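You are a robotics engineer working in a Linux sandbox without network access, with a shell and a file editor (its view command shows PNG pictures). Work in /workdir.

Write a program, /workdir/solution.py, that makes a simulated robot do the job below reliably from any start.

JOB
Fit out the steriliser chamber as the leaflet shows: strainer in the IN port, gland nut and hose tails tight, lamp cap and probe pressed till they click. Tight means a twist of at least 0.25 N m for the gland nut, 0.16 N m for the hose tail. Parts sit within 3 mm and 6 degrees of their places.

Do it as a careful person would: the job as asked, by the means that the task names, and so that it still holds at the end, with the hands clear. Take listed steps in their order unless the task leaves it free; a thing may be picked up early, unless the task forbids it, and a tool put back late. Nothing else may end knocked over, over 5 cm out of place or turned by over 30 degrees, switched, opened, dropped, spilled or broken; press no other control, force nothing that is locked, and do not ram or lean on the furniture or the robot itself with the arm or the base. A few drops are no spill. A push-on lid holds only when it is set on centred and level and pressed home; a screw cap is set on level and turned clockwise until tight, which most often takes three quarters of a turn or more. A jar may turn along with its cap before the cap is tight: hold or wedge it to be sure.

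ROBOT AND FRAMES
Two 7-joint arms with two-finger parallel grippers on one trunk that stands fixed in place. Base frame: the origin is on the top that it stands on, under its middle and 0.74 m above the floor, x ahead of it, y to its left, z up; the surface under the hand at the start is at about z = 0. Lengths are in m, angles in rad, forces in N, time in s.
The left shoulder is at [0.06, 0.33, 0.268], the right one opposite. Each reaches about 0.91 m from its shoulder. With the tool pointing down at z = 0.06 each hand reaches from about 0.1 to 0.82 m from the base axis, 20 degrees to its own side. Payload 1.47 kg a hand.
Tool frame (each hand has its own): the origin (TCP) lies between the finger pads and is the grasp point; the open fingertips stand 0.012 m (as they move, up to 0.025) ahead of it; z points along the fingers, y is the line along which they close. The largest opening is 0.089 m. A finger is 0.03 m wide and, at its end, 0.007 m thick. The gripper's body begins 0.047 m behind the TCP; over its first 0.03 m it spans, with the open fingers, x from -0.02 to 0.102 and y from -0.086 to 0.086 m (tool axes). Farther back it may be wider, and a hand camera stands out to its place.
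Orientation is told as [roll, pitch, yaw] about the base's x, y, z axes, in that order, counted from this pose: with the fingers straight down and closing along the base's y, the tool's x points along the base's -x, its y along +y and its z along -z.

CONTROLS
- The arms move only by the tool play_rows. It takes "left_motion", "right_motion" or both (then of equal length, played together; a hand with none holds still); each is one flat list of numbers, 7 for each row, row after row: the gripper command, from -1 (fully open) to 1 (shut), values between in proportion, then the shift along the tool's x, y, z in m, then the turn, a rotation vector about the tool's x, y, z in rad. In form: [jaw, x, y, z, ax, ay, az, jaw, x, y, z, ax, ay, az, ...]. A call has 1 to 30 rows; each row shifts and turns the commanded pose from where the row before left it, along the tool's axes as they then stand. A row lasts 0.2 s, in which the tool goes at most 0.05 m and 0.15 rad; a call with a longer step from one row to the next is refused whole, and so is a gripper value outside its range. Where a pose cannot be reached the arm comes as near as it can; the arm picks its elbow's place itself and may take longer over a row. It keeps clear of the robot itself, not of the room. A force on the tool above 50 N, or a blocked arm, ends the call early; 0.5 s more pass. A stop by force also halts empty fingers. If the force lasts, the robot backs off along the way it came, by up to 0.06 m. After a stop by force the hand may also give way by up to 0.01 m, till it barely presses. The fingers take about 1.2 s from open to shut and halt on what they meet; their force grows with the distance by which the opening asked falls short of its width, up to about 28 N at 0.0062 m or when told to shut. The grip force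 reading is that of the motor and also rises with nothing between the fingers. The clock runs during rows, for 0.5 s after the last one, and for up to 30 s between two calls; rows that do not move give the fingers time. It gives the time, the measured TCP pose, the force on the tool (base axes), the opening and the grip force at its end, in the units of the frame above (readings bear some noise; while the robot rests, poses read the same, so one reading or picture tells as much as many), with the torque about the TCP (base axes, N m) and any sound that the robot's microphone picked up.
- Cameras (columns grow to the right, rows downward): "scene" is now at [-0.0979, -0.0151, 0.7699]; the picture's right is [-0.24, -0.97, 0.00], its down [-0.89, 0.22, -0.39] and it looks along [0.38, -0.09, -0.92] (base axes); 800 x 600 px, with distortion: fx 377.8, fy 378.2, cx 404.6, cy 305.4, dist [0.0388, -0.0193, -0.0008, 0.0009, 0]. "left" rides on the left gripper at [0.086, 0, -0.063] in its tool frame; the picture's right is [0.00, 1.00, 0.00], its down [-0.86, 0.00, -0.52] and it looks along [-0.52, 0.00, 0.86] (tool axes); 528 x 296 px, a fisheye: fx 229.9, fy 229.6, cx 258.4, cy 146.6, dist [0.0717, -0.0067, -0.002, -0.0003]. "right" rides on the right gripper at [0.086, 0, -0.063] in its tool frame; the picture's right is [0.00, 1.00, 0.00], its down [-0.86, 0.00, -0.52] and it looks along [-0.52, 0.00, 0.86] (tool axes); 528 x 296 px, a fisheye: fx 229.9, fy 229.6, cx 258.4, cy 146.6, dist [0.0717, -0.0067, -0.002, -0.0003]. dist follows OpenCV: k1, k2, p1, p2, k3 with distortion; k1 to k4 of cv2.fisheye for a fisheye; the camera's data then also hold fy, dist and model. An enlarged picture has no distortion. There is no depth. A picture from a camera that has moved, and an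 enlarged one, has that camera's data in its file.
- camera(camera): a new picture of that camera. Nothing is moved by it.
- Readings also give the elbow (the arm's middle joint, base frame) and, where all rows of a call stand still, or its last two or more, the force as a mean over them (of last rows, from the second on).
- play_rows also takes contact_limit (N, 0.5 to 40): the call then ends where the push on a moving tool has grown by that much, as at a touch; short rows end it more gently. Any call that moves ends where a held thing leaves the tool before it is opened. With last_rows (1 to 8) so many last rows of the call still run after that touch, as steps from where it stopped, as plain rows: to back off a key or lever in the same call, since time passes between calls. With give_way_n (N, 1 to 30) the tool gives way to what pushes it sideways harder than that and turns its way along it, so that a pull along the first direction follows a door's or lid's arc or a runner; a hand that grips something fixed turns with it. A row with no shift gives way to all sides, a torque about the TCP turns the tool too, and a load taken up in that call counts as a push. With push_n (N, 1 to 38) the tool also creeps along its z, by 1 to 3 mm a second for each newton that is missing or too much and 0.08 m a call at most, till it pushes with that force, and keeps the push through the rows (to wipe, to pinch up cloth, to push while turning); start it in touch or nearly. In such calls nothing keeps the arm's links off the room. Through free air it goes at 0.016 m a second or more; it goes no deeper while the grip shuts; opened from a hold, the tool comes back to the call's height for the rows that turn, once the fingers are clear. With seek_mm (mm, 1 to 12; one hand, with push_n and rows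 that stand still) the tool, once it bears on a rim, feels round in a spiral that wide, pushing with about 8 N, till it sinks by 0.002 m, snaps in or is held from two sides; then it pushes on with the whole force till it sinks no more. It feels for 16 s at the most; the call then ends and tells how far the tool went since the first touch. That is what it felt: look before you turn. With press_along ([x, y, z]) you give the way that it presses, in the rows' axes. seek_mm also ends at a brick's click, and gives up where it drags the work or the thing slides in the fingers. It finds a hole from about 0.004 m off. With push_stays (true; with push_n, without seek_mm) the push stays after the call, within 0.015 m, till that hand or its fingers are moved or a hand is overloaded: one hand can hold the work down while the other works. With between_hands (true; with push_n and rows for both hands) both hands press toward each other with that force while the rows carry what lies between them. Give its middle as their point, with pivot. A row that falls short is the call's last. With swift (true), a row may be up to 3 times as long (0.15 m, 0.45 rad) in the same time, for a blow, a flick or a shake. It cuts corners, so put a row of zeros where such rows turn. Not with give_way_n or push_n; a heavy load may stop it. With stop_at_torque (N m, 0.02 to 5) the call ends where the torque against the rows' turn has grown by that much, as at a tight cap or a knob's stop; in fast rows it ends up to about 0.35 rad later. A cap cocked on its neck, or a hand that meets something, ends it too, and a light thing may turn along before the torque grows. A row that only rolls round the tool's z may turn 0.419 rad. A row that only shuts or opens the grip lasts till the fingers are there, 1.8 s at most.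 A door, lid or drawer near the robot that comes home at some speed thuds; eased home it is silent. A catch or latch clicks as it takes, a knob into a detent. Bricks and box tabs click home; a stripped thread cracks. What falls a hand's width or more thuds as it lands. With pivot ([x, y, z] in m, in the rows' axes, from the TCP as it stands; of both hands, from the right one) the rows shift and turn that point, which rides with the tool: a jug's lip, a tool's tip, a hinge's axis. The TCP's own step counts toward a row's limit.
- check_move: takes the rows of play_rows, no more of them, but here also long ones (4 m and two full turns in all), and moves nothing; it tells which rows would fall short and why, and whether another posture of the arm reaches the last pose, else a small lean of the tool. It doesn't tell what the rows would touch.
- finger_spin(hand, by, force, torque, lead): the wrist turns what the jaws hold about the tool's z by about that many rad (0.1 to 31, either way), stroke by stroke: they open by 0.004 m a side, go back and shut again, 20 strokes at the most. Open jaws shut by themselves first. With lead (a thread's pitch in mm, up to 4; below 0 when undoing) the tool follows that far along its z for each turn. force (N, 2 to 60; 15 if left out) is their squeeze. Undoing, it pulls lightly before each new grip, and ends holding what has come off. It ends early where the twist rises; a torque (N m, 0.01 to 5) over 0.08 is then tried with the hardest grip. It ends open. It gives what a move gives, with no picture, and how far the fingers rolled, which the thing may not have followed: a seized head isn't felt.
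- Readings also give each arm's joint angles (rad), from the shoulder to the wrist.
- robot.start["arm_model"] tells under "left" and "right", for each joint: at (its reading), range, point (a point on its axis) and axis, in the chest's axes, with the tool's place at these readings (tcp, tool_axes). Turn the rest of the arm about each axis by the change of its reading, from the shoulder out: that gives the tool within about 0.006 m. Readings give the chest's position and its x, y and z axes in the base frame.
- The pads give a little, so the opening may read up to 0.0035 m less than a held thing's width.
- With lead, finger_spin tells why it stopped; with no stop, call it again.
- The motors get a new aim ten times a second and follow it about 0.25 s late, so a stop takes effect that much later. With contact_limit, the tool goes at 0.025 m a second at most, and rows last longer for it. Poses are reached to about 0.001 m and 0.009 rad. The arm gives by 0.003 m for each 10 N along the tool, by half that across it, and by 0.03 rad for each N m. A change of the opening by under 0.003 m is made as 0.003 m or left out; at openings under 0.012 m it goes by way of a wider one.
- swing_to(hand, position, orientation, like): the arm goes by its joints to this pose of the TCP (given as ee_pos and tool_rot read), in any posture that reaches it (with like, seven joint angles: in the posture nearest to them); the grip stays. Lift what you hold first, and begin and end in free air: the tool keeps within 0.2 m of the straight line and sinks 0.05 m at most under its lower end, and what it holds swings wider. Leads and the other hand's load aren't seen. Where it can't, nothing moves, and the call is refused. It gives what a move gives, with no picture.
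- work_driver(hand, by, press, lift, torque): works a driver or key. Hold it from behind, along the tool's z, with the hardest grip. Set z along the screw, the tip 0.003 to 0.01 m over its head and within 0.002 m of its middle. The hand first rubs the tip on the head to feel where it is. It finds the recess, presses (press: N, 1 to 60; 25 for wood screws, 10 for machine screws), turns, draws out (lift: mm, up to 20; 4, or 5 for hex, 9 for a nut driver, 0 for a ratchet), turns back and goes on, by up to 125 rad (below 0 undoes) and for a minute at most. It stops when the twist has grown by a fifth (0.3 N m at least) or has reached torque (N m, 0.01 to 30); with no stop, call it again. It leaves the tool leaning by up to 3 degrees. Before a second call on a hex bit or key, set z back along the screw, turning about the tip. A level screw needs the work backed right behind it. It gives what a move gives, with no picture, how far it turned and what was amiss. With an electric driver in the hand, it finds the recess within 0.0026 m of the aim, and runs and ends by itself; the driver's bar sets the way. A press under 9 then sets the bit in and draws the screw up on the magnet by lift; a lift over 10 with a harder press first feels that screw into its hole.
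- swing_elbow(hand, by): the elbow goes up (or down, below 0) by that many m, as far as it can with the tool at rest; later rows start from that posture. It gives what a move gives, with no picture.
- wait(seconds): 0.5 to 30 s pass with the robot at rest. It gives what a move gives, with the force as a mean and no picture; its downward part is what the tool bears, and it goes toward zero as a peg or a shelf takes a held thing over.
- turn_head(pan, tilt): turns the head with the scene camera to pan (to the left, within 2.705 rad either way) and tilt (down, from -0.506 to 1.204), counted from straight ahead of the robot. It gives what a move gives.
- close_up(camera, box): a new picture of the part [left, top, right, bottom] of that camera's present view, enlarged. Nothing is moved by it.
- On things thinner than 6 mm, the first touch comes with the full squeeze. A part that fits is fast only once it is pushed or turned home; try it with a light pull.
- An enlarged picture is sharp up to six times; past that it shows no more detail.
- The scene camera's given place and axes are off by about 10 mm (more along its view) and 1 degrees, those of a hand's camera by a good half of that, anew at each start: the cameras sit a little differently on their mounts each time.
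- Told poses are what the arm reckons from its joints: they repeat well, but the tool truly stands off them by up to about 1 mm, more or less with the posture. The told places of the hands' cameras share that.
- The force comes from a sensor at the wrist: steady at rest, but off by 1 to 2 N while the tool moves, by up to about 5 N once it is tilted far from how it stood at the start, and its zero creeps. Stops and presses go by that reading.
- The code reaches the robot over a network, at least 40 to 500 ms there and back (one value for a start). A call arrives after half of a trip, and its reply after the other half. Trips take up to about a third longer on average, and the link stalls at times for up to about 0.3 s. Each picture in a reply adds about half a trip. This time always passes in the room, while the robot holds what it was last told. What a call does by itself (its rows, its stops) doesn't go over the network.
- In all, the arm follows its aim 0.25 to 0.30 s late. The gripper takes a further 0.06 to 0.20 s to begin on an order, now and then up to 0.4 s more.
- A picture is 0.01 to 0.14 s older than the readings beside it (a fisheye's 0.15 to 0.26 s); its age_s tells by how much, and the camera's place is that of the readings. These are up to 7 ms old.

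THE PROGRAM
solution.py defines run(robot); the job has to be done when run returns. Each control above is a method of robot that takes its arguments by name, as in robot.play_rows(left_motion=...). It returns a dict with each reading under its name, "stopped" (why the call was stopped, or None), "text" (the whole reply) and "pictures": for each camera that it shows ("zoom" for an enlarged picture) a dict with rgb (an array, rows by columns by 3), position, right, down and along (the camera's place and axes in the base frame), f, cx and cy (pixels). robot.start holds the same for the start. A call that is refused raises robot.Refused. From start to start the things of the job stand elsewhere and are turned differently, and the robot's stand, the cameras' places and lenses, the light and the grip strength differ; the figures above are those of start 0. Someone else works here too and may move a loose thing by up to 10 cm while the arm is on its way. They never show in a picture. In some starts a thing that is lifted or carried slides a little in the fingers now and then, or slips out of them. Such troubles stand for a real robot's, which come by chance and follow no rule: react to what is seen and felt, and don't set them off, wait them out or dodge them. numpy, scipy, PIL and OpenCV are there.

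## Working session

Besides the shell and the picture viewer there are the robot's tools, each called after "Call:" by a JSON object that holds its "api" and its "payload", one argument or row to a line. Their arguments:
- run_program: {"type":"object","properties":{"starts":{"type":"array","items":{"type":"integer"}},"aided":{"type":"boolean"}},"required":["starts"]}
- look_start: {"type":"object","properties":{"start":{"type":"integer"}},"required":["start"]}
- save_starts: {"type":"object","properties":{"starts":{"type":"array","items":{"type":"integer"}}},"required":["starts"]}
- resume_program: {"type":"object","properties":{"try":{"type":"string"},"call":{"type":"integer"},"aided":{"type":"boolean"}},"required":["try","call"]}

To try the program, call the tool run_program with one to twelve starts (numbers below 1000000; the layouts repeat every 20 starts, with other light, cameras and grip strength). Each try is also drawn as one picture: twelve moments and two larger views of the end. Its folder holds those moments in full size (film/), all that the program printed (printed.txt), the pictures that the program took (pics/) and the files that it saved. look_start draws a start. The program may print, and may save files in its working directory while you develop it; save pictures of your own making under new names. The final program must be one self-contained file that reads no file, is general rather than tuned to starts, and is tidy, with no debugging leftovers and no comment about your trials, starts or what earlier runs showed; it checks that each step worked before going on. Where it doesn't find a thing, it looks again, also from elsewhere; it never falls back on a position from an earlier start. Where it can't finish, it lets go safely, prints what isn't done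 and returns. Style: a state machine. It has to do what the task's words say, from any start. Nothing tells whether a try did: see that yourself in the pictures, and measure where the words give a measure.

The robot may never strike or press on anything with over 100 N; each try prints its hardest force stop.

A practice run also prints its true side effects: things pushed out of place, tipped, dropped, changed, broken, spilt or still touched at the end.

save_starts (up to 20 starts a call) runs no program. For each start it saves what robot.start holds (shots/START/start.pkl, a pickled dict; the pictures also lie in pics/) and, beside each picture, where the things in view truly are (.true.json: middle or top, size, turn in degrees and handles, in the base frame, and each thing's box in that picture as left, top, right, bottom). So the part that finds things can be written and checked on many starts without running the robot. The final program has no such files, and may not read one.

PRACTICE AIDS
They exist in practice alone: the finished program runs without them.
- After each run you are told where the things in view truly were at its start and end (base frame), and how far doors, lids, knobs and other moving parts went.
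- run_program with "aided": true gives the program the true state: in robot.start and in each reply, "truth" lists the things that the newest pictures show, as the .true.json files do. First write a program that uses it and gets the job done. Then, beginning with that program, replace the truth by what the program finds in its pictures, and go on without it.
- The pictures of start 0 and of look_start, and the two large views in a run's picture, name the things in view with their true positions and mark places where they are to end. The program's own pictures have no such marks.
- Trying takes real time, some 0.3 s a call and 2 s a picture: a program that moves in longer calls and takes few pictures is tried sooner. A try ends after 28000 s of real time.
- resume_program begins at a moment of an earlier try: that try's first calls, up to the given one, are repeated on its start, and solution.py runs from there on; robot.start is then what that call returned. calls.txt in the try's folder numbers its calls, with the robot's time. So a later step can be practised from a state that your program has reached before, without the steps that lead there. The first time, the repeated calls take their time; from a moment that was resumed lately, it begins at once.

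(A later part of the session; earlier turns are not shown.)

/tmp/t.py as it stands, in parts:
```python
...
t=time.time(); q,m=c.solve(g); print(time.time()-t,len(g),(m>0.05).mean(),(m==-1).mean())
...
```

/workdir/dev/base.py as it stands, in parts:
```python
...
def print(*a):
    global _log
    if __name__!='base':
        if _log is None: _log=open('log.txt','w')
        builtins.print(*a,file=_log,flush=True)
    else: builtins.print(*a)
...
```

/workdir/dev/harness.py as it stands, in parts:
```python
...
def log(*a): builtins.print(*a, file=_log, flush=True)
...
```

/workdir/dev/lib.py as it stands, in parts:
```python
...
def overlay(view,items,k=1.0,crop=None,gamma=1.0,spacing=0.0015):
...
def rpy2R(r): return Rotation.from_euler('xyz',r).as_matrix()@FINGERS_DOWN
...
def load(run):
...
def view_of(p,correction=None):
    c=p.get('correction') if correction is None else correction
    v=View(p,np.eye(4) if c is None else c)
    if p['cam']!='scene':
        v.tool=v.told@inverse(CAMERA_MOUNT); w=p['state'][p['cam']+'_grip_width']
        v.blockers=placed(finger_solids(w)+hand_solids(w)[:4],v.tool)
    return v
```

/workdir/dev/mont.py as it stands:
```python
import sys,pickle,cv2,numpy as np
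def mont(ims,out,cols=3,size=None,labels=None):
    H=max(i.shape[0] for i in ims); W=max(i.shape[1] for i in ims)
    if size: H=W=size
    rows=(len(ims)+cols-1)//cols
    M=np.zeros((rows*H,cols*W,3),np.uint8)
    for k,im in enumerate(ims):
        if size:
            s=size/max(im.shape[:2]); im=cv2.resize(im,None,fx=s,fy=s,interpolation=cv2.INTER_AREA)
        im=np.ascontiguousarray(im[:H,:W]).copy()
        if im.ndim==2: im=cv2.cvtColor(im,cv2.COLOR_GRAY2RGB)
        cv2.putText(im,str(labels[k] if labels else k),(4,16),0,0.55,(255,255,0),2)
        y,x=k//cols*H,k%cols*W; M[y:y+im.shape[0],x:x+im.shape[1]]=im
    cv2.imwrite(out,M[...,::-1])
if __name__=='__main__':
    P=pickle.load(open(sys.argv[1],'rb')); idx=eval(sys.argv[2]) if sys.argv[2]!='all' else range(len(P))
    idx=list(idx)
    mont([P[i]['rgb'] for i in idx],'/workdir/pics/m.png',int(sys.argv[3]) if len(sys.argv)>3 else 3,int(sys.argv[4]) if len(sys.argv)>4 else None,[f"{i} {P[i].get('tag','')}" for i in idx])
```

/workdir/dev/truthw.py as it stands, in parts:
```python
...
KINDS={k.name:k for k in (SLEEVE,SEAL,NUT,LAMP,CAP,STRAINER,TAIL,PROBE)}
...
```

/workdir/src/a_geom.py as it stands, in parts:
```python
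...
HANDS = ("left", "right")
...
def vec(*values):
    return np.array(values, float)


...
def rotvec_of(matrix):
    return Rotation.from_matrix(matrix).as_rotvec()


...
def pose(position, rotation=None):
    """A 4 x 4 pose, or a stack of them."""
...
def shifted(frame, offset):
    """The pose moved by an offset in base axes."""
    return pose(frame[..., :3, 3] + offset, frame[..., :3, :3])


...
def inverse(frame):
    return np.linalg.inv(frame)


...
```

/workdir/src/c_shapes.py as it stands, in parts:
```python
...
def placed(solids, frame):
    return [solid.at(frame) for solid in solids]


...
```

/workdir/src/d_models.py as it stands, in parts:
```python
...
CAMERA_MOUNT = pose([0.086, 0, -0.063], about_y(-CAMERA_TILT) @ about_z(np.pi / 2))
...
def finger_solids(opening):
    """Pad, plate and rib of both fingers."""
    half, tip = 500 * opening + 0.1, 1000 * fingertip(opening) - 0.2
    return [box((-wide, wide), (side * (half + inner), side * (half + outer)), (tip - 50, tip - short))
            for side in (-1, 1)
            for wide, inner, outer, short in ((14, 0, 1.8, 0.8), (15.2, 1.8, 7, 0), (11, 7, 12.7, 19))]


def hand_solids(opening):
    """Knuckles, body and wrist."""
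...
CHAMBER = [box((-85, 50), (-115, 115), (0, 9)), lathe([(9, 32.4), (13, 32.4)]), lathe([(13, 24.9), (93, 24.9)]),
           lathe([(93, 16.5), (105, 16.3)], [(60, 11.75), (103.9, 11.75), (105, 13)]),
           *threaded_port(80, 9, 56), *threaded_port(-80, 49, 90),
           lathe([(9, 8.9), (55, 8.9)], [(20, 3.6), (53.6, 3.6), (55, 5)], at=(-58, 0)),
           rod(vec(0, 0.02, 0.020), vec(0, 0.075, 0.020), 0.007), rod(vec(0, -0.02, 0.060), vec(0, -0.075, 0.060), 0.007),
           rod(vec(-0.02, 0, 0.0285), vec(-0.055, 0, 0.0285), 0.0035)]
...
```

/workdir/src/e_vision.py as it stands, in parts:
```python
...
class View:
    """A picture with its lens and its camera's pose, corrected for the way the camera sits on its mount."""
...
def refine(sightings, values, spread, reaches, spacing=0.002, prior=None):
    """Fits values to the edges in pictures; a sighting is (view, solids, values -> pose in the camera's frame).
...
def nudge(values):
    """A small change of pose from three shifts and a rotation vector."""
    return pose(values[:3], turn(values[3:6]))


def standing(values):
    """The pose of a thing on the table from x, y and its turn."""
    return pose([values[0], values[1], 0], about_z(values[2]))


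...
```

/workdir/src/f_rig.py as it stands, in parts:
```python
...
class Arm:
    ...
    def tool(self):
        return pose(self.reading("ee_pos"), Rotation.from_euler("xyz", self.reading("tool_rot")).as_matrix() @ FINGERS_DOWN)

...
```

View /workdir/pics/m.png

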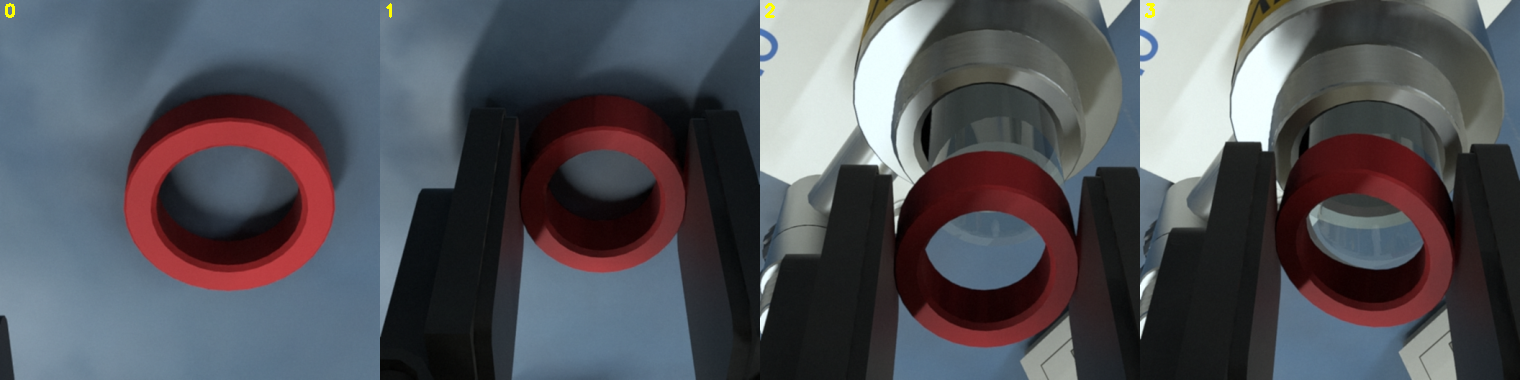

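```bash
cd /workdir; cat > lg2.sh <<'E'
#!/bin/bash
# terse: only selected lines between patterns
sed -n "/$2/,/$3/p" /workdir/runs/$1/log.txt | grep -v "# pic\|check_move\|^window\|swing" | sed -e "s/\(left\|right\) joints allow a turn about the tool's z of: \[[^]]*\]//" -e 's/play_ //' -e "s/'contact_limit'/cl/" -e 's/array//g' -e 's/, /,/g' -e 's/  */ /g' -e "s/'size': [^]]*],//" -e 's/stopped in row/stop/' -e 's/([lr][a-z]* hand)//' -e 's/(1,\[0.0,0.0,0.0\],\[0.0,0.0,0.0\])/grip/' -e 's/,\[-\?0.0,-\?0.0,-\?0.0\])/)/' | cut -c1-${4:-230}
E
chmod +x lg2.sh; ./lg2.sh 013_start7 "in gland nut" "done gland" | head -48; ./lg2.sh 013_start7 "done gland" "done strainer" | grep -v "^ #.* w [0-9.]* [0-9.]* *$" | grep -v "^ #.*grip"
```

```text
CHECKPOINT in gland nut tight 109
 # 110 157.9 r (2,[0.0,0.0,4.0]) {cl: 5} p [320.2,-69.5,130.0] [0.0,-0.012,-1.832] F [-3.1,0.6,0.7] T [0.01,0.02,-0.01] w 0.0485 14.2 | stop 2 : TOUCH
FOOT [ -1.5 0.5 103.4]
 # 111 161.4 r (14,[0.0,0.0,0.6],[-0.0,-0.0,2.0]) {'stop_at_torque': 0.18} p [320.5,-70.6,129.3] [0.005,0.0,2.445] F [-4.2,-0.9,-0.4] T [0.07,-0.01,0.04] w 0.0485 15.2 
turned 2.0
 # 112 162.9 r grip p [320.5,-70.6,129.2] [0.005,0.002,2.443] F [-0.1,0.2,0.0] T [-0.04,-0.02,0.0] w 0.0581 0.0 
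TRUE {'name': 'gland nut','centre': [0.32,-0.07,0.113],'yaw': 66.0,'tilt': 0,'foot_top_z': [0.102,0.124]}
 # 115 165.8 r (4,[0.0,0.0,0.0],[0.0,0.0,-1.6]) p [321.9,-70.5,129.9] [0.003,-0.007,-2.236] F [-0.1,0.3,-0.6] T [-0.04,-0.02,0.0] w 0.0581 0.0 
 # 116 167.8 r grip p [320.3,-69.7,130.3] [0.002,-0.007,-2.239] F [-2.5,0.8,0.4] T [0.0,-0.02,0.02] w 0.0485 16.2 
 # 117 172.8 r (21,[-0.0,0.0,1.0],[0.0,-0.0,3.0]) {'stop_at_torque': 0.18} p [319.7,-70.8,129.3] [0.004,0.007,1.04] F [-5.8,-0.4,-0.1] T [0.03,-0.07,0.04] w 0.0485 16.2 
turned 5.0
 # 118 174.5 r grip p [319.7,-70.8,129.3] [0.002,0.007,1.039] F [-0.3,0.3,-0.2] T [-0.05,-0.04,0.0] w 0.0577 0.0 
 # 119 176.8 r (8,[0.0,0.0,0.0],[0.0,-0.0,-2.9]) p [321.2,-69.9,129.5] [0.0,-0.009,-2.34] F [-0.2,0.1,-0.2] T [-0.02,-0.03,-0.01] w 0.0577 0.0 
 # 120 178.0 r grip p [320.6,-69.4,130.3] [0.0,-0.005,-2.34] F [-2.4,3.2,-0.1] T [0.07,0.14,-0.02] w 0.05 21.8 
 # 121 182.9 r (21,[-0.0,0.0,1.0],[-0.0,0.0,3.0]) {'stop_at_torque': 0.18} p [319.6,-71.0,129.1] [0.004,0.012,0.937] F [-5.2,-0.8,0.0] T [0.14,0.2,0.04] w 0.05 21.9 
turned 8.0
 # 122 184.7 r grip p [319.6,-71.0,129.0] [0.005,0.012,0.935] F [-0.1,0.3,0.0] T [-0.05,-0.02,0.0] w 0.0581 0.1 
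TRUE {'name': 'gland nut','centre': [0.32,-0.07,0.111],'yaw': 81.0,'tilt': 0,'foot_top_z': [0.1,0.122]}
 # 125 188.5 r (8,[0.0,0.0,0.0],[-0.0,0.0,-3.0]) p [321.4,-70.3,130.0] [0.003,-0.007,-2.341] F [0.1,0.0,0.3] T [-0.01,0.01,0.01] w 0.0581 0.1 
 # 126 190.8 r grip p [320.5,-69.4,130.9] [0.0,-0.007,-2.339] F [-2.9,2.2,1.9] T [-0.02,0.0,-0.04] w 0.0496 21.6 
 # 127 195.6 r (21,[-0.0,0.0,1.0],[-0.0,0.0,3.0]) {'stop_at_torque': 0.18} p [319.5,-71.0,129.7] [0.002,0.012,0.944] F [-5.8,-0.9,2.5] T [-0.03,0.22,0.05] w 0.0496 21.4 
turned 11.0
 # 128 197.4 r grip p [319.5,-71.0,129.7] [0.002,0.011,0.944] F [0.1,0.2,-0.2] T [-0.03,0.01,0.0] w 0.0577 0.1 
 # 129 199.6 r (8,[0.0,0.0,0.0],[-0.0,-0.0,-3.0]) p [321.9,-70.2,129.4] [0.005,-0.007,-2.337] F [-0.1,-0.1,-0.2] T [0.01,-0.02,-0.01] w 0.0577 0.1 
 # 130 201.5 r grip p [321.0,-69.2,130.3] [0.002,-0.005,-2.342] F [-1.7,2.7,-0.1] T [0.05,0.02,0.03] w 0.0485 16.4 
 # 131 206.4 r (21,[-0.0,0.0,1.0],[-0.0,0.0,3.0]) {'stop_at_torque': 0.18} p [319.3,-71.3,129.1] [0.004,0.014,0.932] F [-5.6,-3.0,1.6] T [-0.08,0.22,0.03] w 0.0485 16.5 
turned 14.01
 torque 0.03 [-5.5 -3.3 1.5] [0.004 0.014 0.932]
 # 133 208.4 r (1,[0.0,0.0,0.0],[0.0,-0.0,0.06]) p [319.3,-71.2,129.1] [0.003,0.016,0.873] F [-4.8,-3.4,1.2] T [-0.1,0.21,0.02] w 0.0485 16.1 
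 torque 0.04 [-5. -3.3 1.3] [0.005 0.016 0.873]
 # 135 210.4 r (1,[0.0,0.0,0.0],[-0.0,0.0,0.06]) p [319.3,-71.1,129.1] [0.005,0.018,0.817] F [-4.9,-3.7,1.5] T [-0.07,0.19,0.04] w 0.0485 16.4 
 torque 0.03 [-4.9 -3.8 1.5] [0.007 0.015 0.817]
 # 137 212.7 r (1,[0.0,0.0,0.0],[0.0,0.0,0.06]) p [319.2,-71.1,129.0] [0.005,0.016,0.756] F [-4.0,-1.5,0.2] T [-0.05,0.22,0.04] w 0.0485 16.7 
 torque 0.04 [-4.4 -1.3 0.5] [0.007 0.016 0.756]
 # 139 214.7 r (1,[0.0,0.0,0.0],[-0.0,0.0,0.06]) p [319.2,-71.0,129.0] [0.003,0.017,0.693] F [-4.9,-3.8,1.0] T [0.17,0.37,0.04] w 0.0485 16.5 
 torque 0.02 [-5.1 -3.5 1.1] [0.004 0.017 0.691]
 # 141 216.8 r (1,[0.0,0.0,0.0],[-0.0,0.0,0.06]) p [319.2,-70.9,128.9] [0.002,0.017,0.636] F [-4.6,-0.8,0.7] T [0.07,0.16,0.04] w 0.0485 15.7 
 torque 0.04 [-4.5 -0.8 0.2] [0.002 0.017 0.636]
 # 143 218.9 r (1,[0.0,0.0,0.0],[0.0,-0.0,0.06]) p [319.1,-70.9,128.9] [0.002,0.017,0.579] F [-4.6,-0.9,-0.2] T [0.11,0.21,0.04] w 0.0485 16.0 
 torque 0.02 [-5. -1.6 0.5] [0.002 0.017 0.579]
 # 145 220.9 r (1,[0.0,0.0,0.0],[0.0,0.0,0.06]) p [319.1,-70.8,128.9] [0.002,0.018,0.517] F [-5.4,-2.6,0.6] T [0.08,0.16,0.02] w 0.0485 16.7 
 torque 0.02 [-5.1 -1.8 0.6] [0. 0.019 0.517]
 # 147 223.0 r (1,[0.0,0.0,0.0],[0.0,0.0,0.06]) p [319.1,-70.9,128.7] [0.0,0.016,0.455] F [-5.5,-1.9,0.9] T [0.12,0.28,0.0] w 0.0485 16.5 
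 torque 0.01 [-5.5 -1.9 0.8] [-0.001 0.016 0.455]
 # 149 225.0 r (1,[0.0,0.0,0.0],[0.0,-0.0,0.06]) p [319.2,-70.8,128.7] [-0.002,0.017,0.399] F [-7.7,-1.4,1.3] T [0.13,0.2,0.03] w 0.0485 16.2 
 torque 0.04 [-7.3 -0.7 1.2] [-0.004 0.017 0.399]
 # 151 227.1 r (1,[0.0,0.0,0.0],[-0.0,-0.0,0.06]) p [319.1,-70.8,128.6] [-0.002,0.016,0.335] F [-6.6,-0.8,1.1] T [-0.03,0.22,0.0] w 0.0485 16.3 
 # 152 228.8 r grip p [319.1,-70.8,128.5] [-0.002,0.016,0.332] F [0.0,0.2,-0.1] T [-0.03,-0.01,0.0] w 0.0577 0.0 
CHECKPOINT done gland nut tight 183
PLAN purple lamp right tilt 0.0 cost 1.2 fits True take [191. 176. 135.4] put [321.4 -70.9 150.9]
LOCATE purple lamp [0.71 0.45] [192.4 174.1 65. ] err (([ 1.4,-1.9, 0. ]),-114.0,0) bearing 0.0
MEASURE lamp in the sleeve mouth-nominal [-0.8 0.4 -0.3] foot-mouth [-0.7 2.2 27.1] axis [ 0.007 -0.018 1. ] hold [ -1.9 0.9 130.2] est-true (([-0.7,-0.4, 0.3]),1)
MEASURE lamp in the sleeve mouth-nominal [-0.7 0.3 -0.1] foot-mouth [-0.6 2.4 11.6] axis [ 0.007 -0.021 1. ] hold [ -2. 1. 130.2] est-true (([-0.6,-1.4, 0.1]),1)
MEASURE lamp in the sleeve mouth-nominal [-0.3 0.1 -0.2] foot-mouth [-1. 1.4 4.2] axis [ 0.005 -0.002 1. ] hold [ -2. 1. 130.2] est-true (([-0.7,-0.5,-0.5]),1)
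FOOT [ 0.3 1.3 20.6]
TRUE {'name': 'purple lamp','centre': [0.322,-0.068,0.081],'yaw': -129.0,'tilt': 1,'foot_top_z': [0.021,0.14]}
CHECKPOINT in lamp in the sleeve 209
TRUE {'name': 'purple lamp','centre': [0.322,-0.069,0.077],'yaw': -133.0,'tilt': 0,'foot_top_z': [0.018,0.137]}
CHECKPOINT done lamp in the sleeve 213
PLAN lamp cap right tilt -0.5 cost 2.1 fits False take [ 120.4 -434.2 34. ] put [ 260. -484.8 33.5]
LOCATE lamp cap [0.48 0.63] [ 119.2 -429.8 16. ] err (([1.2,0.2,0. ]),34.0,0) bearing 0.0
 # 226 325.9 r (5,[8.2,0.0,14.9]) {cl: 2.5} p [260.6,-485.4,34.1] [0.005,-0.499,1.567] F [-0.2,0.1,0.4] T [-0.03,-0.03,0.0] w 0.0278 21.4 | stop 5 : TOUCH
PLAN lamp cap right tilt 0.0 cost 1.7 fits True take [ 260.5 -480.6 32.7] put [321.4 -70.9 152.7]
LOCATE lamp cap [0.51 0.7 ] [ 261.8 -480.3 15.5] err (([ 0.8,-0.3,-0.5]),11.0,0) bearing 0.0
MEASURE lamp cap clicked on mouth-nominal [ 0.1 -0.1 -0. ] foot-mouth [-0.6 -1.4 26.5] axis [-0.002 0.003 1. ] hold [-1.3 -0.1 33. ] est-true (([-0.2,-0.3,-0. ]),0)
MEASURE lamp cap clicked on mouth-nominal [-0.1 -0. 0.3] foot-mouth [ 0. -1.5 11.1] axis [0.001 0.007 1. ] hold [-1.6 -0.1 33.2] est-true (([-0.7,-0.3,-0.2]),0)
MEASURE lamp cap clicked on mouth-nominal [-0. -0.1 0.2] foot-mouth [ 0.6 -0.1 4.7] axis [-0.004 -0.003 1. ] hold [-1.6 -0.1 33.2] est-true (([-0.2,-1. ,-0.6]),1)
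 # 252 356.2 r (6,[-0.2,0.0,23.0]) {cl: 4.0} p [320.7,-69.6,154.6] [0.0,0.009,-1.838] F [-2.2,0.5,0.7] T [0.01,0.11,0.0] w 0.0281 22.0 | stop 6 : TOUCH
FOOT [ -1.1 0.1 121.4]
TRUE {'name': 'lamp cap','centre': [0.321,-0.07,0.137],'yaw': 160.0,'tilt': 0,'foot_top_z': [0.121,0.153]}
CHECKPOINT in lamp cap clicked on 254
PRESS
 # 255 359.4 r (20,[-0.1,0.0,20.0]) {cl: 10} p [320.9,-69.5,154.6] [-0.002,0.009,-1.838] F [-3.5,0.0,1.7] T [-0.03,0.11,-0.01] w 0.0281 21.7 | stop 6 : TOUCH
FOOT [ -1. 0.2 121.4]
TRUE {'name': 'lamp cap','centre': [0.321,-0.07,0.137],'yaw': 160.0,'tilt': 0,'foot_top_z': [0.121,0.152]}
TRUE {'name': 'lamp cap','centre': [0.32,-0.07,0.137],'yaw': 160.0,'tilt': 0,'foot_top_z': [0.121,0.152]}
PRESS
 # 265 372.9 r (20,[0.0,0.0,20.0]) {cl: 38} p [322.1,-70.5,175.3] [0.0,-0.001,-1.84] F [-10.5,-10.1,27.9] T [-0.34,0.28,0.01] w 0.0 21.7 | heard: snap
tips 151.1
FAILED ~~~~^^^^^^^^^^^
 File "solution.py",line 1236,in rise
 arm.move(shifted(arm.aim,UP * height))
 ~~~~~~~~^^^^^^^^^^^^^^^^^^^^^^^^^^^^^^^
 File "solution.py",line 729,in move
 raise Setback(f"the {self.hand} hand was stopped: {stopped}")
<run_path>.Setback: the right hand was stopped: it fell short

PLAN inlet strainer right tilt 0.0 cost 1.9 fits True take [383. 79. 45.9] put [321.8 9.1 82.9]
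LOCATE inlet strainer [0.54 0.78] [384.3 78.9 16. ] err (([ 1.3,-0.1, 0. ]),64.0,0) bearing 0.0
MEASURE strainer in the IN port mouth-nominal [-0.4 0. 0.5] foot-mouth [ 0.1 -0.4 11.9] axis [0.001 0.003 1. ] hold [-0.1 -0.5 45.9] est-true (([-0.5,-1.2, 0.3]),2)
MEASURE strainer in the IN port mouth-nominal [-0.4 -0. 0.6] foot-mouth [ 0.1 -0.4 4.4] axis [0.001 0.004 1. ] hold [-0.2 -0.6 45.9] est-true (([-0.4,-1.2,-0. ]),2)
 # 289 400.8 r (6,[-0.1,-0.0,22.0]) {cl: 4.0} p [322.0,9.2,100.9] [-0.002,-0.002,-1.574] F [-0.4,-0.1,0.5] T [0.0,0.04,0.0] w 0.0118 19.2 | stop 3 : TOUCH
FOOT [-0.2 -0.2 55. ]
TRUE {'name': 'inlet strainer','centre': [0.322,0.01,0.071],'yaw': 49.0,'tilt': 2,'foot_top_z': [0.055,0.087]}
SEEK
FOOT [-2. -0.6 35.1]
TRUE {'name': 'inlet strainer','centre': [0.32,0.009,0.051],'yaw': 47.0,'tilt': 1,'foot_top_z': [0.035,0.067]}
CHECKPOINT in strainer in the IN port 294
TRUE {'name': 'inlet strainer','centre': [0.32,0.01,0.05],'yaw': 46.0,'tilt': 0,'foot_top_z': [0.034,0.066]}
CHECKPOINT done strainer in the IN port 298
```

```bash
cd /workdir/dev; grep "^CAL" ../runs/013_start7/log.txt; python3 - <<'E'
from lib import *
P=load('013_start7'); ims=[]
for i,p in enumerate(P):
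    if 'measure' in p['tag'] and p['held'] in('inlet strainer','gland nut'):
        v=view_of(p); k=KINDS[p['held']]; hold=P[i+1]['hold']
        print(i,p['tag'],p['state']['right_ee_pos'],p['state']['right_tool_rot'],(v.tool[:3,3]),[(t['centre']) for t in p['truth'] if t['name']==k.name])
        b=v.blockers; v.blockers=[]
        ims.append(overlay(v,[(CHAMBER,p['chamber']),(k.solids,v.tool@hold),(finger_solids(p['state']['right_grip_width']),v.tool)],1.4,gamma=0.7))
mont([ims[2],ims[-1]],'../pics/m.png',2)
E
```

```text
CAL left 0.46 [-3.1 -2.8 -6.3] [ 0.0054  0.0062 -0.0009] [320.8 -70.4   0. ] 0.0021
CAL right 0.45 [ 6.5 -2.5 -5.3] [ 0.005  -0.012  -0.0033] [321.4 -70.9   0. ] -0.0057
27 nut:fit>measure [0.3214, -0.071, 0.1719] [-0.004, 0.0, -1.84] [ 0.3228 -0.0712  0.1722] [[0.321, -0.072, 0.156]]
28 nut:fit>measure [0.3211, -0.0708, 0.1567] [-0.004, 0.0, -1.84] [ 0.3229 -0.0707  0.1572] [[0.321, -0.072, 0.141]]
29 nut:fit>measure [0.3216, -0.0702, 0.1484] [-0.002, -0.007, -1.84] [ 0.323  -0.0701  0.149 ] [[0.321, -0.071, 0.132]]
53 strainer:fit>measure [0.322, 0.009, 0.1142] [0.0, -0.002, -1.574] [0.3237 0.0087 0.1148] [[0.322, 0.01, 0.084]]
54 strainer:fit>measure [0.3222, 0.009, 0.1069] [0.0, -0.002, -1.574] [0.3238 0.0088 0.1071] [[0.322, 0.01, 0.077]]
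```

```bash
cd /workdir/dev; python3 - <<'E'
from lib import *
for st in range(0,20,2):
    s=pickle.load(open(f'../shots/{st}/start.pkl','rb')); o=[]
    for h in HANDS:
        T=pose(s[h+'_ee_pos'],rpy2R(s[h+'_tool_rot'])); M=inverse(T)@View(s['pictures'][h]).told
        o+=[(M[:3,3]*1e3).round(1),(rotvec_of(CAMERA_MOUNT[:3,:3].T@M[:3,:3])).round(3)]
    print(st,*o, [np.round(s['arm_model'][h]['point'][0],3) for h in HANDS], s['chest position'])
P=load('013_start7')
for p in P[:40:3]:
    h=p['cam']
    if h=='scene': continue
    T=pose(p['state'][h+'_ee_pos'],rpy2R(p['state'][h+'_tool_rot'])); M=inverse(T)@View(p).told
    print(h,p.get('model'),(M[:3,3]*1e3).round(1),(rotvec_of(CAMERA_MOUNT[:3,:3].T@M[:3,:3])).round(3),p['position'],p['right'])
E
```

```text
0 [ 86.2  -1.2 -62.9] [-0.002  0.001 -0.001] [ 86.4  -1.9 -63.4] [-0.002 -0.    -0.001] [array([0.06, 0.33, 0.  ]), array([ 0.06, -0.33,  0.  ])] [0.0, 0.0001, 0.268]
2 [ 87.3  -0.2 -63.2] [ 0.002 -0.    -0.001] [ 88.3  -0.1 -63.2] [ 0.001 -0.    -0.   ] [array([0.06, 0.33, 0.  ]), array([ 0.06, -0.33,  0.  ])] [-0.0, 0.0, 0.2679]
4 [ 86.9  -0.7 -63.1] [-0.    -0.     0.002] [ 91.5  -0.7 -61.1] [-0.    -0.001  0.001] [array([0.06, 0.33, 0.  ]), array([ 0.06, -0.33,  0.  ])] [0.0, 0.0001, 0.2679]
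6 [ 85.    0.  -63.1] [-0.001 -0.001 -0.001] [ 84.6  -0.9 -63.3] [-0.001 -0.002 -0.   ] [array([0.06, 0.33, 0.  ]), array([ 0.06, -0.33,  0.  ])] [-0.0, 0.0, 0.2679]
8 [ 86.2   0.9 -62.8] [ 0.001 -0.001  0.001] [ 85.3   1.1 -63.4] [ 0.002 -0.002  0.   ] [array([0.06, 0.33, 0.  ]), array([ 0.06, -0.33,  0.  ])] [-0.0001, 0.0001, 0.2682]
10 [ 85.   -0.2 -63. ] [-0.    -0.002  0.   ] [ 85.   -0.1 -63.2] [-0.001 -0.004  0.   ] [array([0.06, 0.33, 0.  ]), array([ 0.06, -0.33,  0.  ])] [0.0, -0.0002, 0.268]
12 [ 85.2   0.4 -63.2] [-0.001 -0.002 -0.001] [ 84.4   0.1 -63.2] [-0.002 -0.001 -0.001] [array([0.06, 0.33, 0.  ]), array([ 0.06, -0.33,  0.  ])] [0.0001, -0.0001, 0.268]
14 [ 85.7  -1.2 -63.5] [-0.001 -0.002  0.001] [ 85.9  -2.  -63.3] [-0.002 -0.002  0.001] [array([0.06, 0.33, 0.  ]), array([ 0.06, -0.33,  0.  ])] [-0.0002, 0.0, 0.2681]
16 [ 86.2   0.8 -63. ] [-0.004 -0.001  0.001] [ 85.9   1.7 -63.2] [-0.003 -0.001  0.   ] [array([0.06, 0.33, 0.  ]), array([ 0.06, -0.33,  0.  ])] [-0.0001, -0.0001, 0.268]
18 [ 85.8   0.6 -63.1] [-0.001  0.001  0.001] [ 85.3   0.8 -63.2] [-0.001 -0.001  0.002] [array([0.06, 0.33, 0.  ]), array([ 0.06, -0.33,  0.  ])] [-0.0001, 0.0001, 0.2681]
left None [ 85.2  -0.1 -63.5] [-0.    -0.001  0.   ] [ 0.2815 -0.0699  0.3277] [ 0.0022  1.     -0.0008]
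left None [ 86.   -0.7 -63.3] [ 0.    -0.    -0.001] [ 0.2875 -0.1895  0.2556] [-0.9632  0.269  -0.0005]
right None [ 86.    1.2 -62.9] [-0.003  0.     0.   ] [0.2893 0.0495 0.2554] [0.9633 0.2686 0.0002]
left fisheye [ 86.4   0.6 -63. ] [-0.001 -0.    -0.   ] [0.2839 0.7167 0.3808] [ 0.8658 -0.5004  0.0027]
left fisheye [ 86.4   0.6 -63. ] [-0.001 -0.    -0.   ] [0.2839 0.7167 0.3808] [ 0.8658 -0.5004  0.0027]
right None [ 87.    1.1 -63.4] [-0.002 -0.    -0.   ] [ 0.2519 -0.2103  0.104 ] [ 0.7057 -0.7085 -0.0001]
right None [ 86.7   1.2 -63.6] [-0.001 -0.    -0.   ] [ 0.2523 -0.2126  0.1042] [ 0.7056 -0.7086 -0.0003]
left fisheye [ 86.7   0.8 -63. ] [-0.001 -0.    -0.   ] [0.2833 0.7174 0.3805] [ 0.8658 -0.5004  0.0027]
left fisheye [ 86.7   0.8 -63. ] [-0.001 -0.    -0.   ] [0.2833 0.7174 0.3805] [ 0.8658 -0.5004  0.0027]
right None [ 86.3   1.2 -63.2] [-0.002  0.001 -0.   ] [0.3458 0.0118 0.2351] [ 0.9643 -0.265  -0.0032]
right None [ 86.7   1.5 -63.2] [-0.001  0.001 -0.   ] [0.3444 0.0146 0.1922] [ 0.9657 -0.2598  0.0005]
right None [ 84.6  -0.7 -63.1] [-0.001 -0.001 -0.002] [ 0.2423 -0.0985  0.2235] [-0.3326  0.9431 -0.0066]
right None [ 86.4  -1.4 -62.8] [-0.     0.001 -0.001] [ 0.3226 -0.1566  0.3378] [-1.      0.0028  0.0044]
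right None [ 86.2  -1.7 -63.4] [ 0.002  0.001 -0.001] [ 0.3237 -0.154   0.216 ] [-1.      0.0027  0.0001]
```

```bash
cd /workdir/dev; cat > t7.py <<'E'
from lib import *
SP=vec(.02,.02,.2,.005,.005,.008,.01,.01,.01)
def told(p,mode):
    h=p['cam']; T=pose(p['state'][h+'_ee_pos'],rpy2R(p['state'][h+'_tool_rot'])); C=View(p).told
    if mode=='A': return C
    if mode=='B': return T@CAMERA_MOUNT
    return pose(T[:3,3],(C@inverse(CAMERA_MOUNT))[:3,:3])@CAMERA_MOUNT
def mk(p,mode,x):
    v=View(p); v.told=told(p,mode); v.frame=v.told@nudge(x[3:]); v.tool=v.told@inverse(CAMERA_MOUNT); w=p['state'][p['cam']+'_grip_width']
    v.blockers=placed(finger_solids(w)+hand_solids(w)[:4],v.tool); return v,w
for st,h in ((7,'right'),(0,'left'),(1,'right'),(5,'right'),(3,'right')):
    P=[p for p in load(f'013_start{st}') if p['cam']==h]; cal=[p for p in P if 'calibrate' in p['tag']]; ms=[p for p in P if 'measure' in p['tag']]
    c=ms[0]['correction']; ch=ms[0]['chamber']
    for mode in 'ABC':
        x=np.r_[ch[:2,3],0,c[:3,3],rotvec_of(c[:3,:3])]; pr=np.r_[x[:3],np.zeros(6)]; S=[]
        for k,p in enumerate(cal):
            v,w=mk(p,mode,x)
            if k%2: v.blockers=v.blockers[6:]; S.append((v,finger_solids(w),lambda x:inverse(CAMERA_MOUNT@nudge(x[3:]))))
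            else: S.append((v,CHAMBER,lambda x,t=v.told:inverse(t@nudge(x[3:]))@standing(x)))
        x,s=refine(S,x,SP,[0.003,0.002,0.001,0.0008],prior=pr); out=[]
        for p in ms[::2]:
            v,w=mk(p,mode,x); v.blockers+=placed(KINDS[p['held']].solids,v.tool@p['hold'])
            for n,F,f in p['parts']:
                if f: v.blockers+=placed(KINDS[n].solids,F)
            d,sh=refine([(v,CHAMBER,lambda d:inverse(v.frame)@shifted(standing(x),d))],np.zeros(3),vec(.002,.002,.002),[0.003,0.0015,0.0008],0.001); out.append(d*1e3)
        out=np.array(out); print(st,h,mode,(x*1e3).round(1),round(s,3),'mean',out.mean(0).round(2),'sd',out.std(0).round(2),len(out),flush=True)
E
python3 t7.py
```

```text
7 right A [321.4 -70.9  -5.6   6.5  -2.5  -5.3   5.1 -12.   -3.5] 0.45 mean [-0.16 -0.03  0.23] sd [0.3  0.18 0.24] 6
7 right B [320.  -70.2  -4.1   6.3  -3.   -5.7   3.3 -10.6  -4.6] 0.448 mean [-0.04 -0.23  0.13] sd [0.41 0.19 0.33] 6
7 right C [319.9 -70.7  -5.3   6.5  -2.6  -5.6   5.4 -12.4  -4. ] 0.444 mean [-0.11  0.06  0.1 ] sd [0.31 0.15 0.31] 6
0 left A [320.9 -70.6   1.2  -1.4   6.3 -13.5  -3.8   0.9  -5.4] 0.456 mean [-0.22  0.19 -0.24] sd [0.15 0.04 0.05] 4
0 left B [320.4 -69.2   2.6  -1.5   6.1 -13.7  -5.2   1.8  -6.9] 0.45 mean [-0.21  0.11  0.09] sd [0.22 0.15 0.12] 4
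0 left C [320.8 -69.3   1.   -1.4   6.3 -13.7  -4.    0.7  -5.2] 0.455 mean [-0.12  0.22  0.06] sd [0.07 0.1  0.08] 4
1 right A [369.9 -18.1  -3.3   1.    0.4  -9.8  -4.9   0.4  -3.7] 0.469 mean [-0.01 -0.4   0.03] sd [0.15 0.28 0.28] 5
1 right B [370.3 -19.8  -0.9   0.9   0.8 -10.1  -3.2   0.9  -5. ] 0.462 mean [ 0.23 -0.51 -0.13] sd [0.14 0.21 0.37] 5
1 right C [369.8 -19.9  -2.2   1.1   0.7 -10.1  -3.4  -0.6  -5.1] 0.466 mean [ 0.27 -0.24 -0.12] sd [0.11 0.23 0.27] 5
5 right A [ 319.9 -170.3   -0.2   -0.1   -5.3    1.6    5.6   -0.3  -10.1] 0.48 mean [-0.58  0.21  0.09] sd [0.18 0.33 0.18] 8
5 right B [ 321.1 -169.7   -1.8   -0.3   -5.1    1.2    6.6    1.9   -8.3] 0.48 mean [-0.85 -0.39 -0.06] sd [0.25 0.38 0.36] 8
5 right C [ 321.  -169.8   -0.7   -0.2   -5.1    1.2    7.3    1.1   -9. ] 0.479 mean [-0.43 -0.22  0.  ] sd [0.09 0.18 0.23] 8
3 right A [370.6 -71.8   2.4   1.3  -6.7  -1.7   1.3  -1.7   3.6] 0.46 mean [-0.04  0.02  0.4 ] sd [0.33 0.27 0.26] 5
3 right B [370.2 -69.7   1.5   1.1  -6.6  -1.8   1.6  -0.8   2.8] 0.467 mean [-0.34 -0.25  0.02] sd [0.22 0.38 0.21] 5
3 right C [370.1 -70.    2.1   1.3  -6.4  -1.8   2.4  -1.8   4.1] 0.467 mean [-0.13 -0.08  0.14] sd [0.14 0.3  0.2 ] 5
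```

```bash
cd /workdir; for s in 0 1 3 5 6; do echo == $s;  ./lg2.sh 013_start$s "CHECKPOINT calibrated" "XXXX" 400 | grep "^FOOT\|^TRUE\|^tips\|heard\|^turned\|^SEEK\|CHECKPOINT done\|torque -\?0.[1-9]" | sed -e "s/'name': //" -e "s/'centre': //" -e "s/'yaw': [-0-9.]*,//" -e "s/'tilt': /t/" -e "s/'foot_top_z': //" -e 's/CHECKPOINT//' -e 's/ #.*\( F .*\) T.*heard/\1 heard/' -e "s/TRUE {'[a-z ]*',//" -e 's/\( torque [-0-9.]*\).*/\1/' -e 's/turned /^/' | cut -c1-90 | tr '\n' ' ' | sed 's/ done /\n>> done /g'; echo; done
```

```text
== 0
FOOT [-0. 0.7 18.1] [0.32,-0.071,0.068],t1,[0.018,0.118]} [0.32,-0.07,0.068],t0,[0.018,0.118]} 
>> done quartz sleeve in the neck 53 FOOT [ -0.3 2. 104.5] [0.32,-0.071,0.116],t4,[0.103,0.129]} FOOT [ 0.6 0.4 104.2] ^1.0 [0.32,-0.07,0.114],t0,[0.103,0.125]} ^3.99 ^3.99 [0.32,-0.07,0.113],t0,[0.102,0.124]} ^3.99 ^3.99 ^3.99 ^3.99 ^3.99 ^3.99 ^3.99 ^3.99 ^3.99 FOOT [ 3.3 3.8 103.3] FOOT [ 0.3 -0.6 21.4] [0.32,-0.072,0.081],t1,[0.022,0.141]} [0.321,-0.072,0.081],t0,[0.022,0.141]} 
>> done lamp in the sleeve 251 FOOT [ 0.4 -0.4 124.9] [0.321,-0.071,0.141],t1,[0.125,0.156]} FOOT [ 0.6 -0.7 124.7] [0.322,-0.072,0.141],t1,[0.125,0.156]} [0.32,-0.07,0.14],t0,[0.125,0.156]} tips 155.2  F [0.9,-0.5,-0.1] heard: snap FOOT [ 0.6 0.7 54. ] [0.32,0.009,0.07],t1,[0.054,0.086]} FOOT [ 0.6 0.8 37.7] [0.321,0.01,0.05],t0,[0.034,0.066]} 
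>> done strainer in the IN port 339 
== 1
FOOT [ 0.6 -0.6 18.8] [0.37,-0.019,0.068],t0,[0.018,0.119]} [0.37,-0.021,0.068],t0,[0.018,0.118]} 
>> done quartz sleeve in the neck 54 FOOT [ 0.2 -0.6 102.8] [0.37,-0.02,0.114],t0,[0.103,0.125]} FOOT [ 0.2 -0.6 102.8] ^2.0 [0.37,-0.02,0.113],t0,[0.102,0.124]} ^5.0 ^8.0 [0.37,-0.02,0.111],t0,[0.1,0.122]} ^11.01 ^14.01 ^17.01 ^18.05  torque -0.18  torque 0.28  torque 0.3  torque 0.34  torque 0.38  torque 0.49 FOOT [ 0. -1.3 102.5] [0.37,-0.02,0.108],t0,[0.097,0.119]} 
>> done gland nut tight 208 FOOT [-0.2 -0.6 22.1] [0.37,-0.019,0.081],t0,[0.022,0.141]} [0.37,-0.02,0.081],t0,[0.022,0.141]} 
>> done lamp in the sleeve 241 FOOT [ 0. -0.2 120.9] [0.37,-0.018,0.137],t1,[0.121,0.153]} FOOT [ 0.9 0.7 118.5] [0.37,-0.018,0.134],t1,[0.119,0.15]} [0.37,-0.018,0.134],t0,[0.119,0.15]}  F [-8.5,-9.9,27.0] heard: snap tips 149.9 FOOT [ 0.4 0.4 37.1] [0.37,0.06,0.053],t0,[0.037,0.069]} [0.37,0.06,0.05],t0,[0.034,0.066]} 
>> done strainer in the IN port 313 FOOT [-0.2 0.7 58. ] [0.37,0.063,0.081],t0,[0.058,0.104]} FOOT [ 0.3 0.5 57.8] ^0.9 [0.37,0.06,0.076],t0,[0.053,0.099]} ^2.7 ^4.5 [0.37,0.06,0.075],t0,[0.052,0.098]} ^6.3 ^8.1 ^9.9 ^11.7 ^13.49 ^13.49 ^13.49 ^13.49 ^13.49 FOOT [ 2. -1.1 58.2] 
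== 3
FOOT [ 0.3 0.2 18.8] [0.37,-0.07,0.068],t1,[0.018,0.118]} [0.37,-0.07,0.068],t0,[0.018,0.118]} 
>> done quartz sleeve in the neck 53 FOOT [ 0.1 1. 103.4] [0.37,-0.07,0.114],t0,[0.103,0.125]} FOOT [ 0.1 1. 103.4] ^2.0 [0.37,-0.07,0.113],t0,[0.102,0.124]} ^5.0 ^5.0 [0.37,-0.07,0.112],t0,[0.101,0.123]} ^5.0 ^5.0 ^11.28 ^11.28 ^11.28 ^11.28 ^11.28 ^11.28 ^11.28 FOOT [ -0.7 2.1 102.1] [0.37,-0.07,0.112],t0,[0.101,0.123]} 
>> done gland nut tight 183 FOOT [ 0.6 0.2 124.6] [0.372,-0.072,0.14],t0,[0.124,0.155]} FOOT [ 0.9 0.7 124.6] [0.371,-0.072,0.14],t0,[0.124,0.155]} [0.371,-0.072,0.14],t0,[0.124,0.155]} tips 154.2 FOOT [ 0.4 0.4 36.8] [0.37,0.009,0.053],t1,[0.037,0.069]} [0.371,0.01,0.05],t0,[0.034,0.066]} 
>> done strainer in the IN port 267 FOOT [ 0.2 0.1 58.7] [0.371,0.007,0.081],t1,[0.058,0.104]} FOOT [ 0.5 0.5 58.8] ^1.0 [0.371,0.0,0.077],t26,[0.048,0.106]} ^3.0 ^5.0 [0.356,-0.003,0.072],t48,[0.04,0.104]} ^7.0 ^9.0 ^9.0 ^9.0 ^9.0 ^9.0 ^9.0 ^9.0 ^9.0 FOOT [-0.9 1.2 59.8] [0.352,0.009,0.072],t47,[0.041,0.103]} 
>> done hose tail tight on IN 380 FOOT [-1. 0.2 89.2] [0.37,-0.15,0.11],t0,[0.087,0.133]} FOOT [-1. 0. 89.2] ^0.5 [0.37,-0.15,0.109],t0,[0.086,0.132]} ^2.4 ^4.3 [0.37,-0.15,0.109],t0,[0.086,0.132]} ^6.2 ^8.1 ^10.0 ^11.9 ^11.9 ^11.9 ^11.9 ^11.9 ^11.9 FOOT [-2.2 1.4 89.1] [0.37,-0.15,0.107],t0,[0.084,0.13]} 
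>> done hose tail tight on OUT 495 
== 5
FOOT [ -0.1 -0. 117.1] [0.319,-0.17,0.117],t0,[0.113,0.121]} [0.321,-0.177,0.109],t0,[0.105,0.113]} 
>> done seal over the sleeve 78  F [-0.2,-0.2,0.9] heard: thud | stop 4 : the held thing left the tool; the commanded pose FOOT [ -0.6 -0.3 113. ] [0.319,-0.17,0.124],t0,[0.113,0.135]} FOOT [ -0.6 -0.2 113. ] ^2.0 [0.318,-0.171,0.12],t14,[0.102,0.139]} ^5.0 ^8.0 [0.32,-0.17,0.113],t0,[0.102,0.124]} ^11.01 ^11.01 ^11.01 ^11.01 ^11.01 ^11.01 ^11.01 ^11.01 ^11.01 FOOT [ 1. 0. 113.2] [0.32,-0.17,0.112],t0,[0.101,0.123]} 
>> done gland nut tight 193 FOOT [-0.1 -0.2 21.1] [0.319,-0.171,0.08],t0,[0.021,0.14]} [0.319,-0.171,0.077],t0,[0.018,0.137]} 
>> done lamp in the sleeve 223 FOOT [ 0.4 0.3 124.1] [0.32,-0.171,0.14],t0,[0.124,0.155]} FOOT [ 0.7 0.3 124.1] [0.32,-0.171,0.14],t0,[0.124,0.155]} [0.32,-0.17,0.139],t0,[0.124,0.155]}  F [-9.7,-6.4,27.6] heard: snap tips 154.2 FOOT [ 0.1 0.2 37.8] [0.32,-0.09,0.053],t1,[0.037,0.069]} [0.32,-0.09,0.05],t0,[0.034,0.066]} 
>> done strainer in the IN port 291 FOOT [ 0.7 0.6 56.9] [0.319,-0.091,0.078],t0,[0.055,0.101]} FOOT [ 0.9 0.4 54.9] ^0.9 [0.32,-0.09,0.075],t0,[0.052,0.098]} ^2.7 ^4.5 [0.32,-0.09,0.075],t0,[0.052,0.098]} ^6.3 ^8.1 ^9.9 ^11.69  torque 0.28  torque 0.43 FOOT [ 1.3 1.2 55.4] [0.32,-0.09,0.073],t0,[0.05,0.096]} 
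>> done hose tail tight on IN 380 FOOT [-0.2 0.5 45.9] [0.261,-0.17,0.071],t1,[0.048,0.093]} FOOT [ 1. -0.4 38.3] [0.262,-0.17,0.062],t1,[0.039,0.084]} [0.262,-0.17,0.062],t1,[0.039,0.084]}  F [-2.6,10.2,20.1] heard: snap tips 79.3 
== 6
FOOT [-0.2 1.2 44.9] [0.32,-0.021,0.094],t1,[0.044,0.144]} FOOT [-0.8 0.6 18.7] [0.319,-0.02,0.068],t0,[0.018,0.118]} 
>> done quartz sleeve in the neck 55 FOOT [-0.4 -0.2 22.2] [0.32,-0.022,0.081],t1,[0.022,0.141]} [0.322,-0.02,0.081],t0,[0.022,0.141]} 
>> done lamp in the sleeve 127 FOOT [ 0.1 0.2 120.3] [0.323,-0.021,0.136],t0,[0.121,0.152]} FOOT [ 0.4 0.5 117.5] [0.323,-0.021,0.134],t0,[0.118,0.149]} [0.323,-0.021,0.134],t0,[0.118,0.149]} tips 148.8 FOOT [ 0.6 -0.1 55.3] [0.322,0.058,0.071],t1,[0.055,0.088]} SEEK FOOT [-0.8 1.2 35.4] [0.32,0.06,0.051],t1,[0.035,0.068]} [0.32,0.06,0.05],t0,[0.034,0.066]} 
>> done strainer in the IN port 215 FOOT [-0.3 -0. 87.6] [0.32,-0.1,0.11],t0,[0.087,0.133]} FOOT [-0.2 -0.1 87.6] ^1.39 [0.32,-0.1,0.109],t0,[0.086,0.132]} ^1.39 ^1.39 [0.32,-0.1,0.109],t0,[0.086,0.132]} ^1.39 ^1.39 ^1.39 ^1.39 ^1.39 ^1.39 ^1.39 ^1.39 ^1.39 FOOT [-3.4 0.3 86.3] 
```

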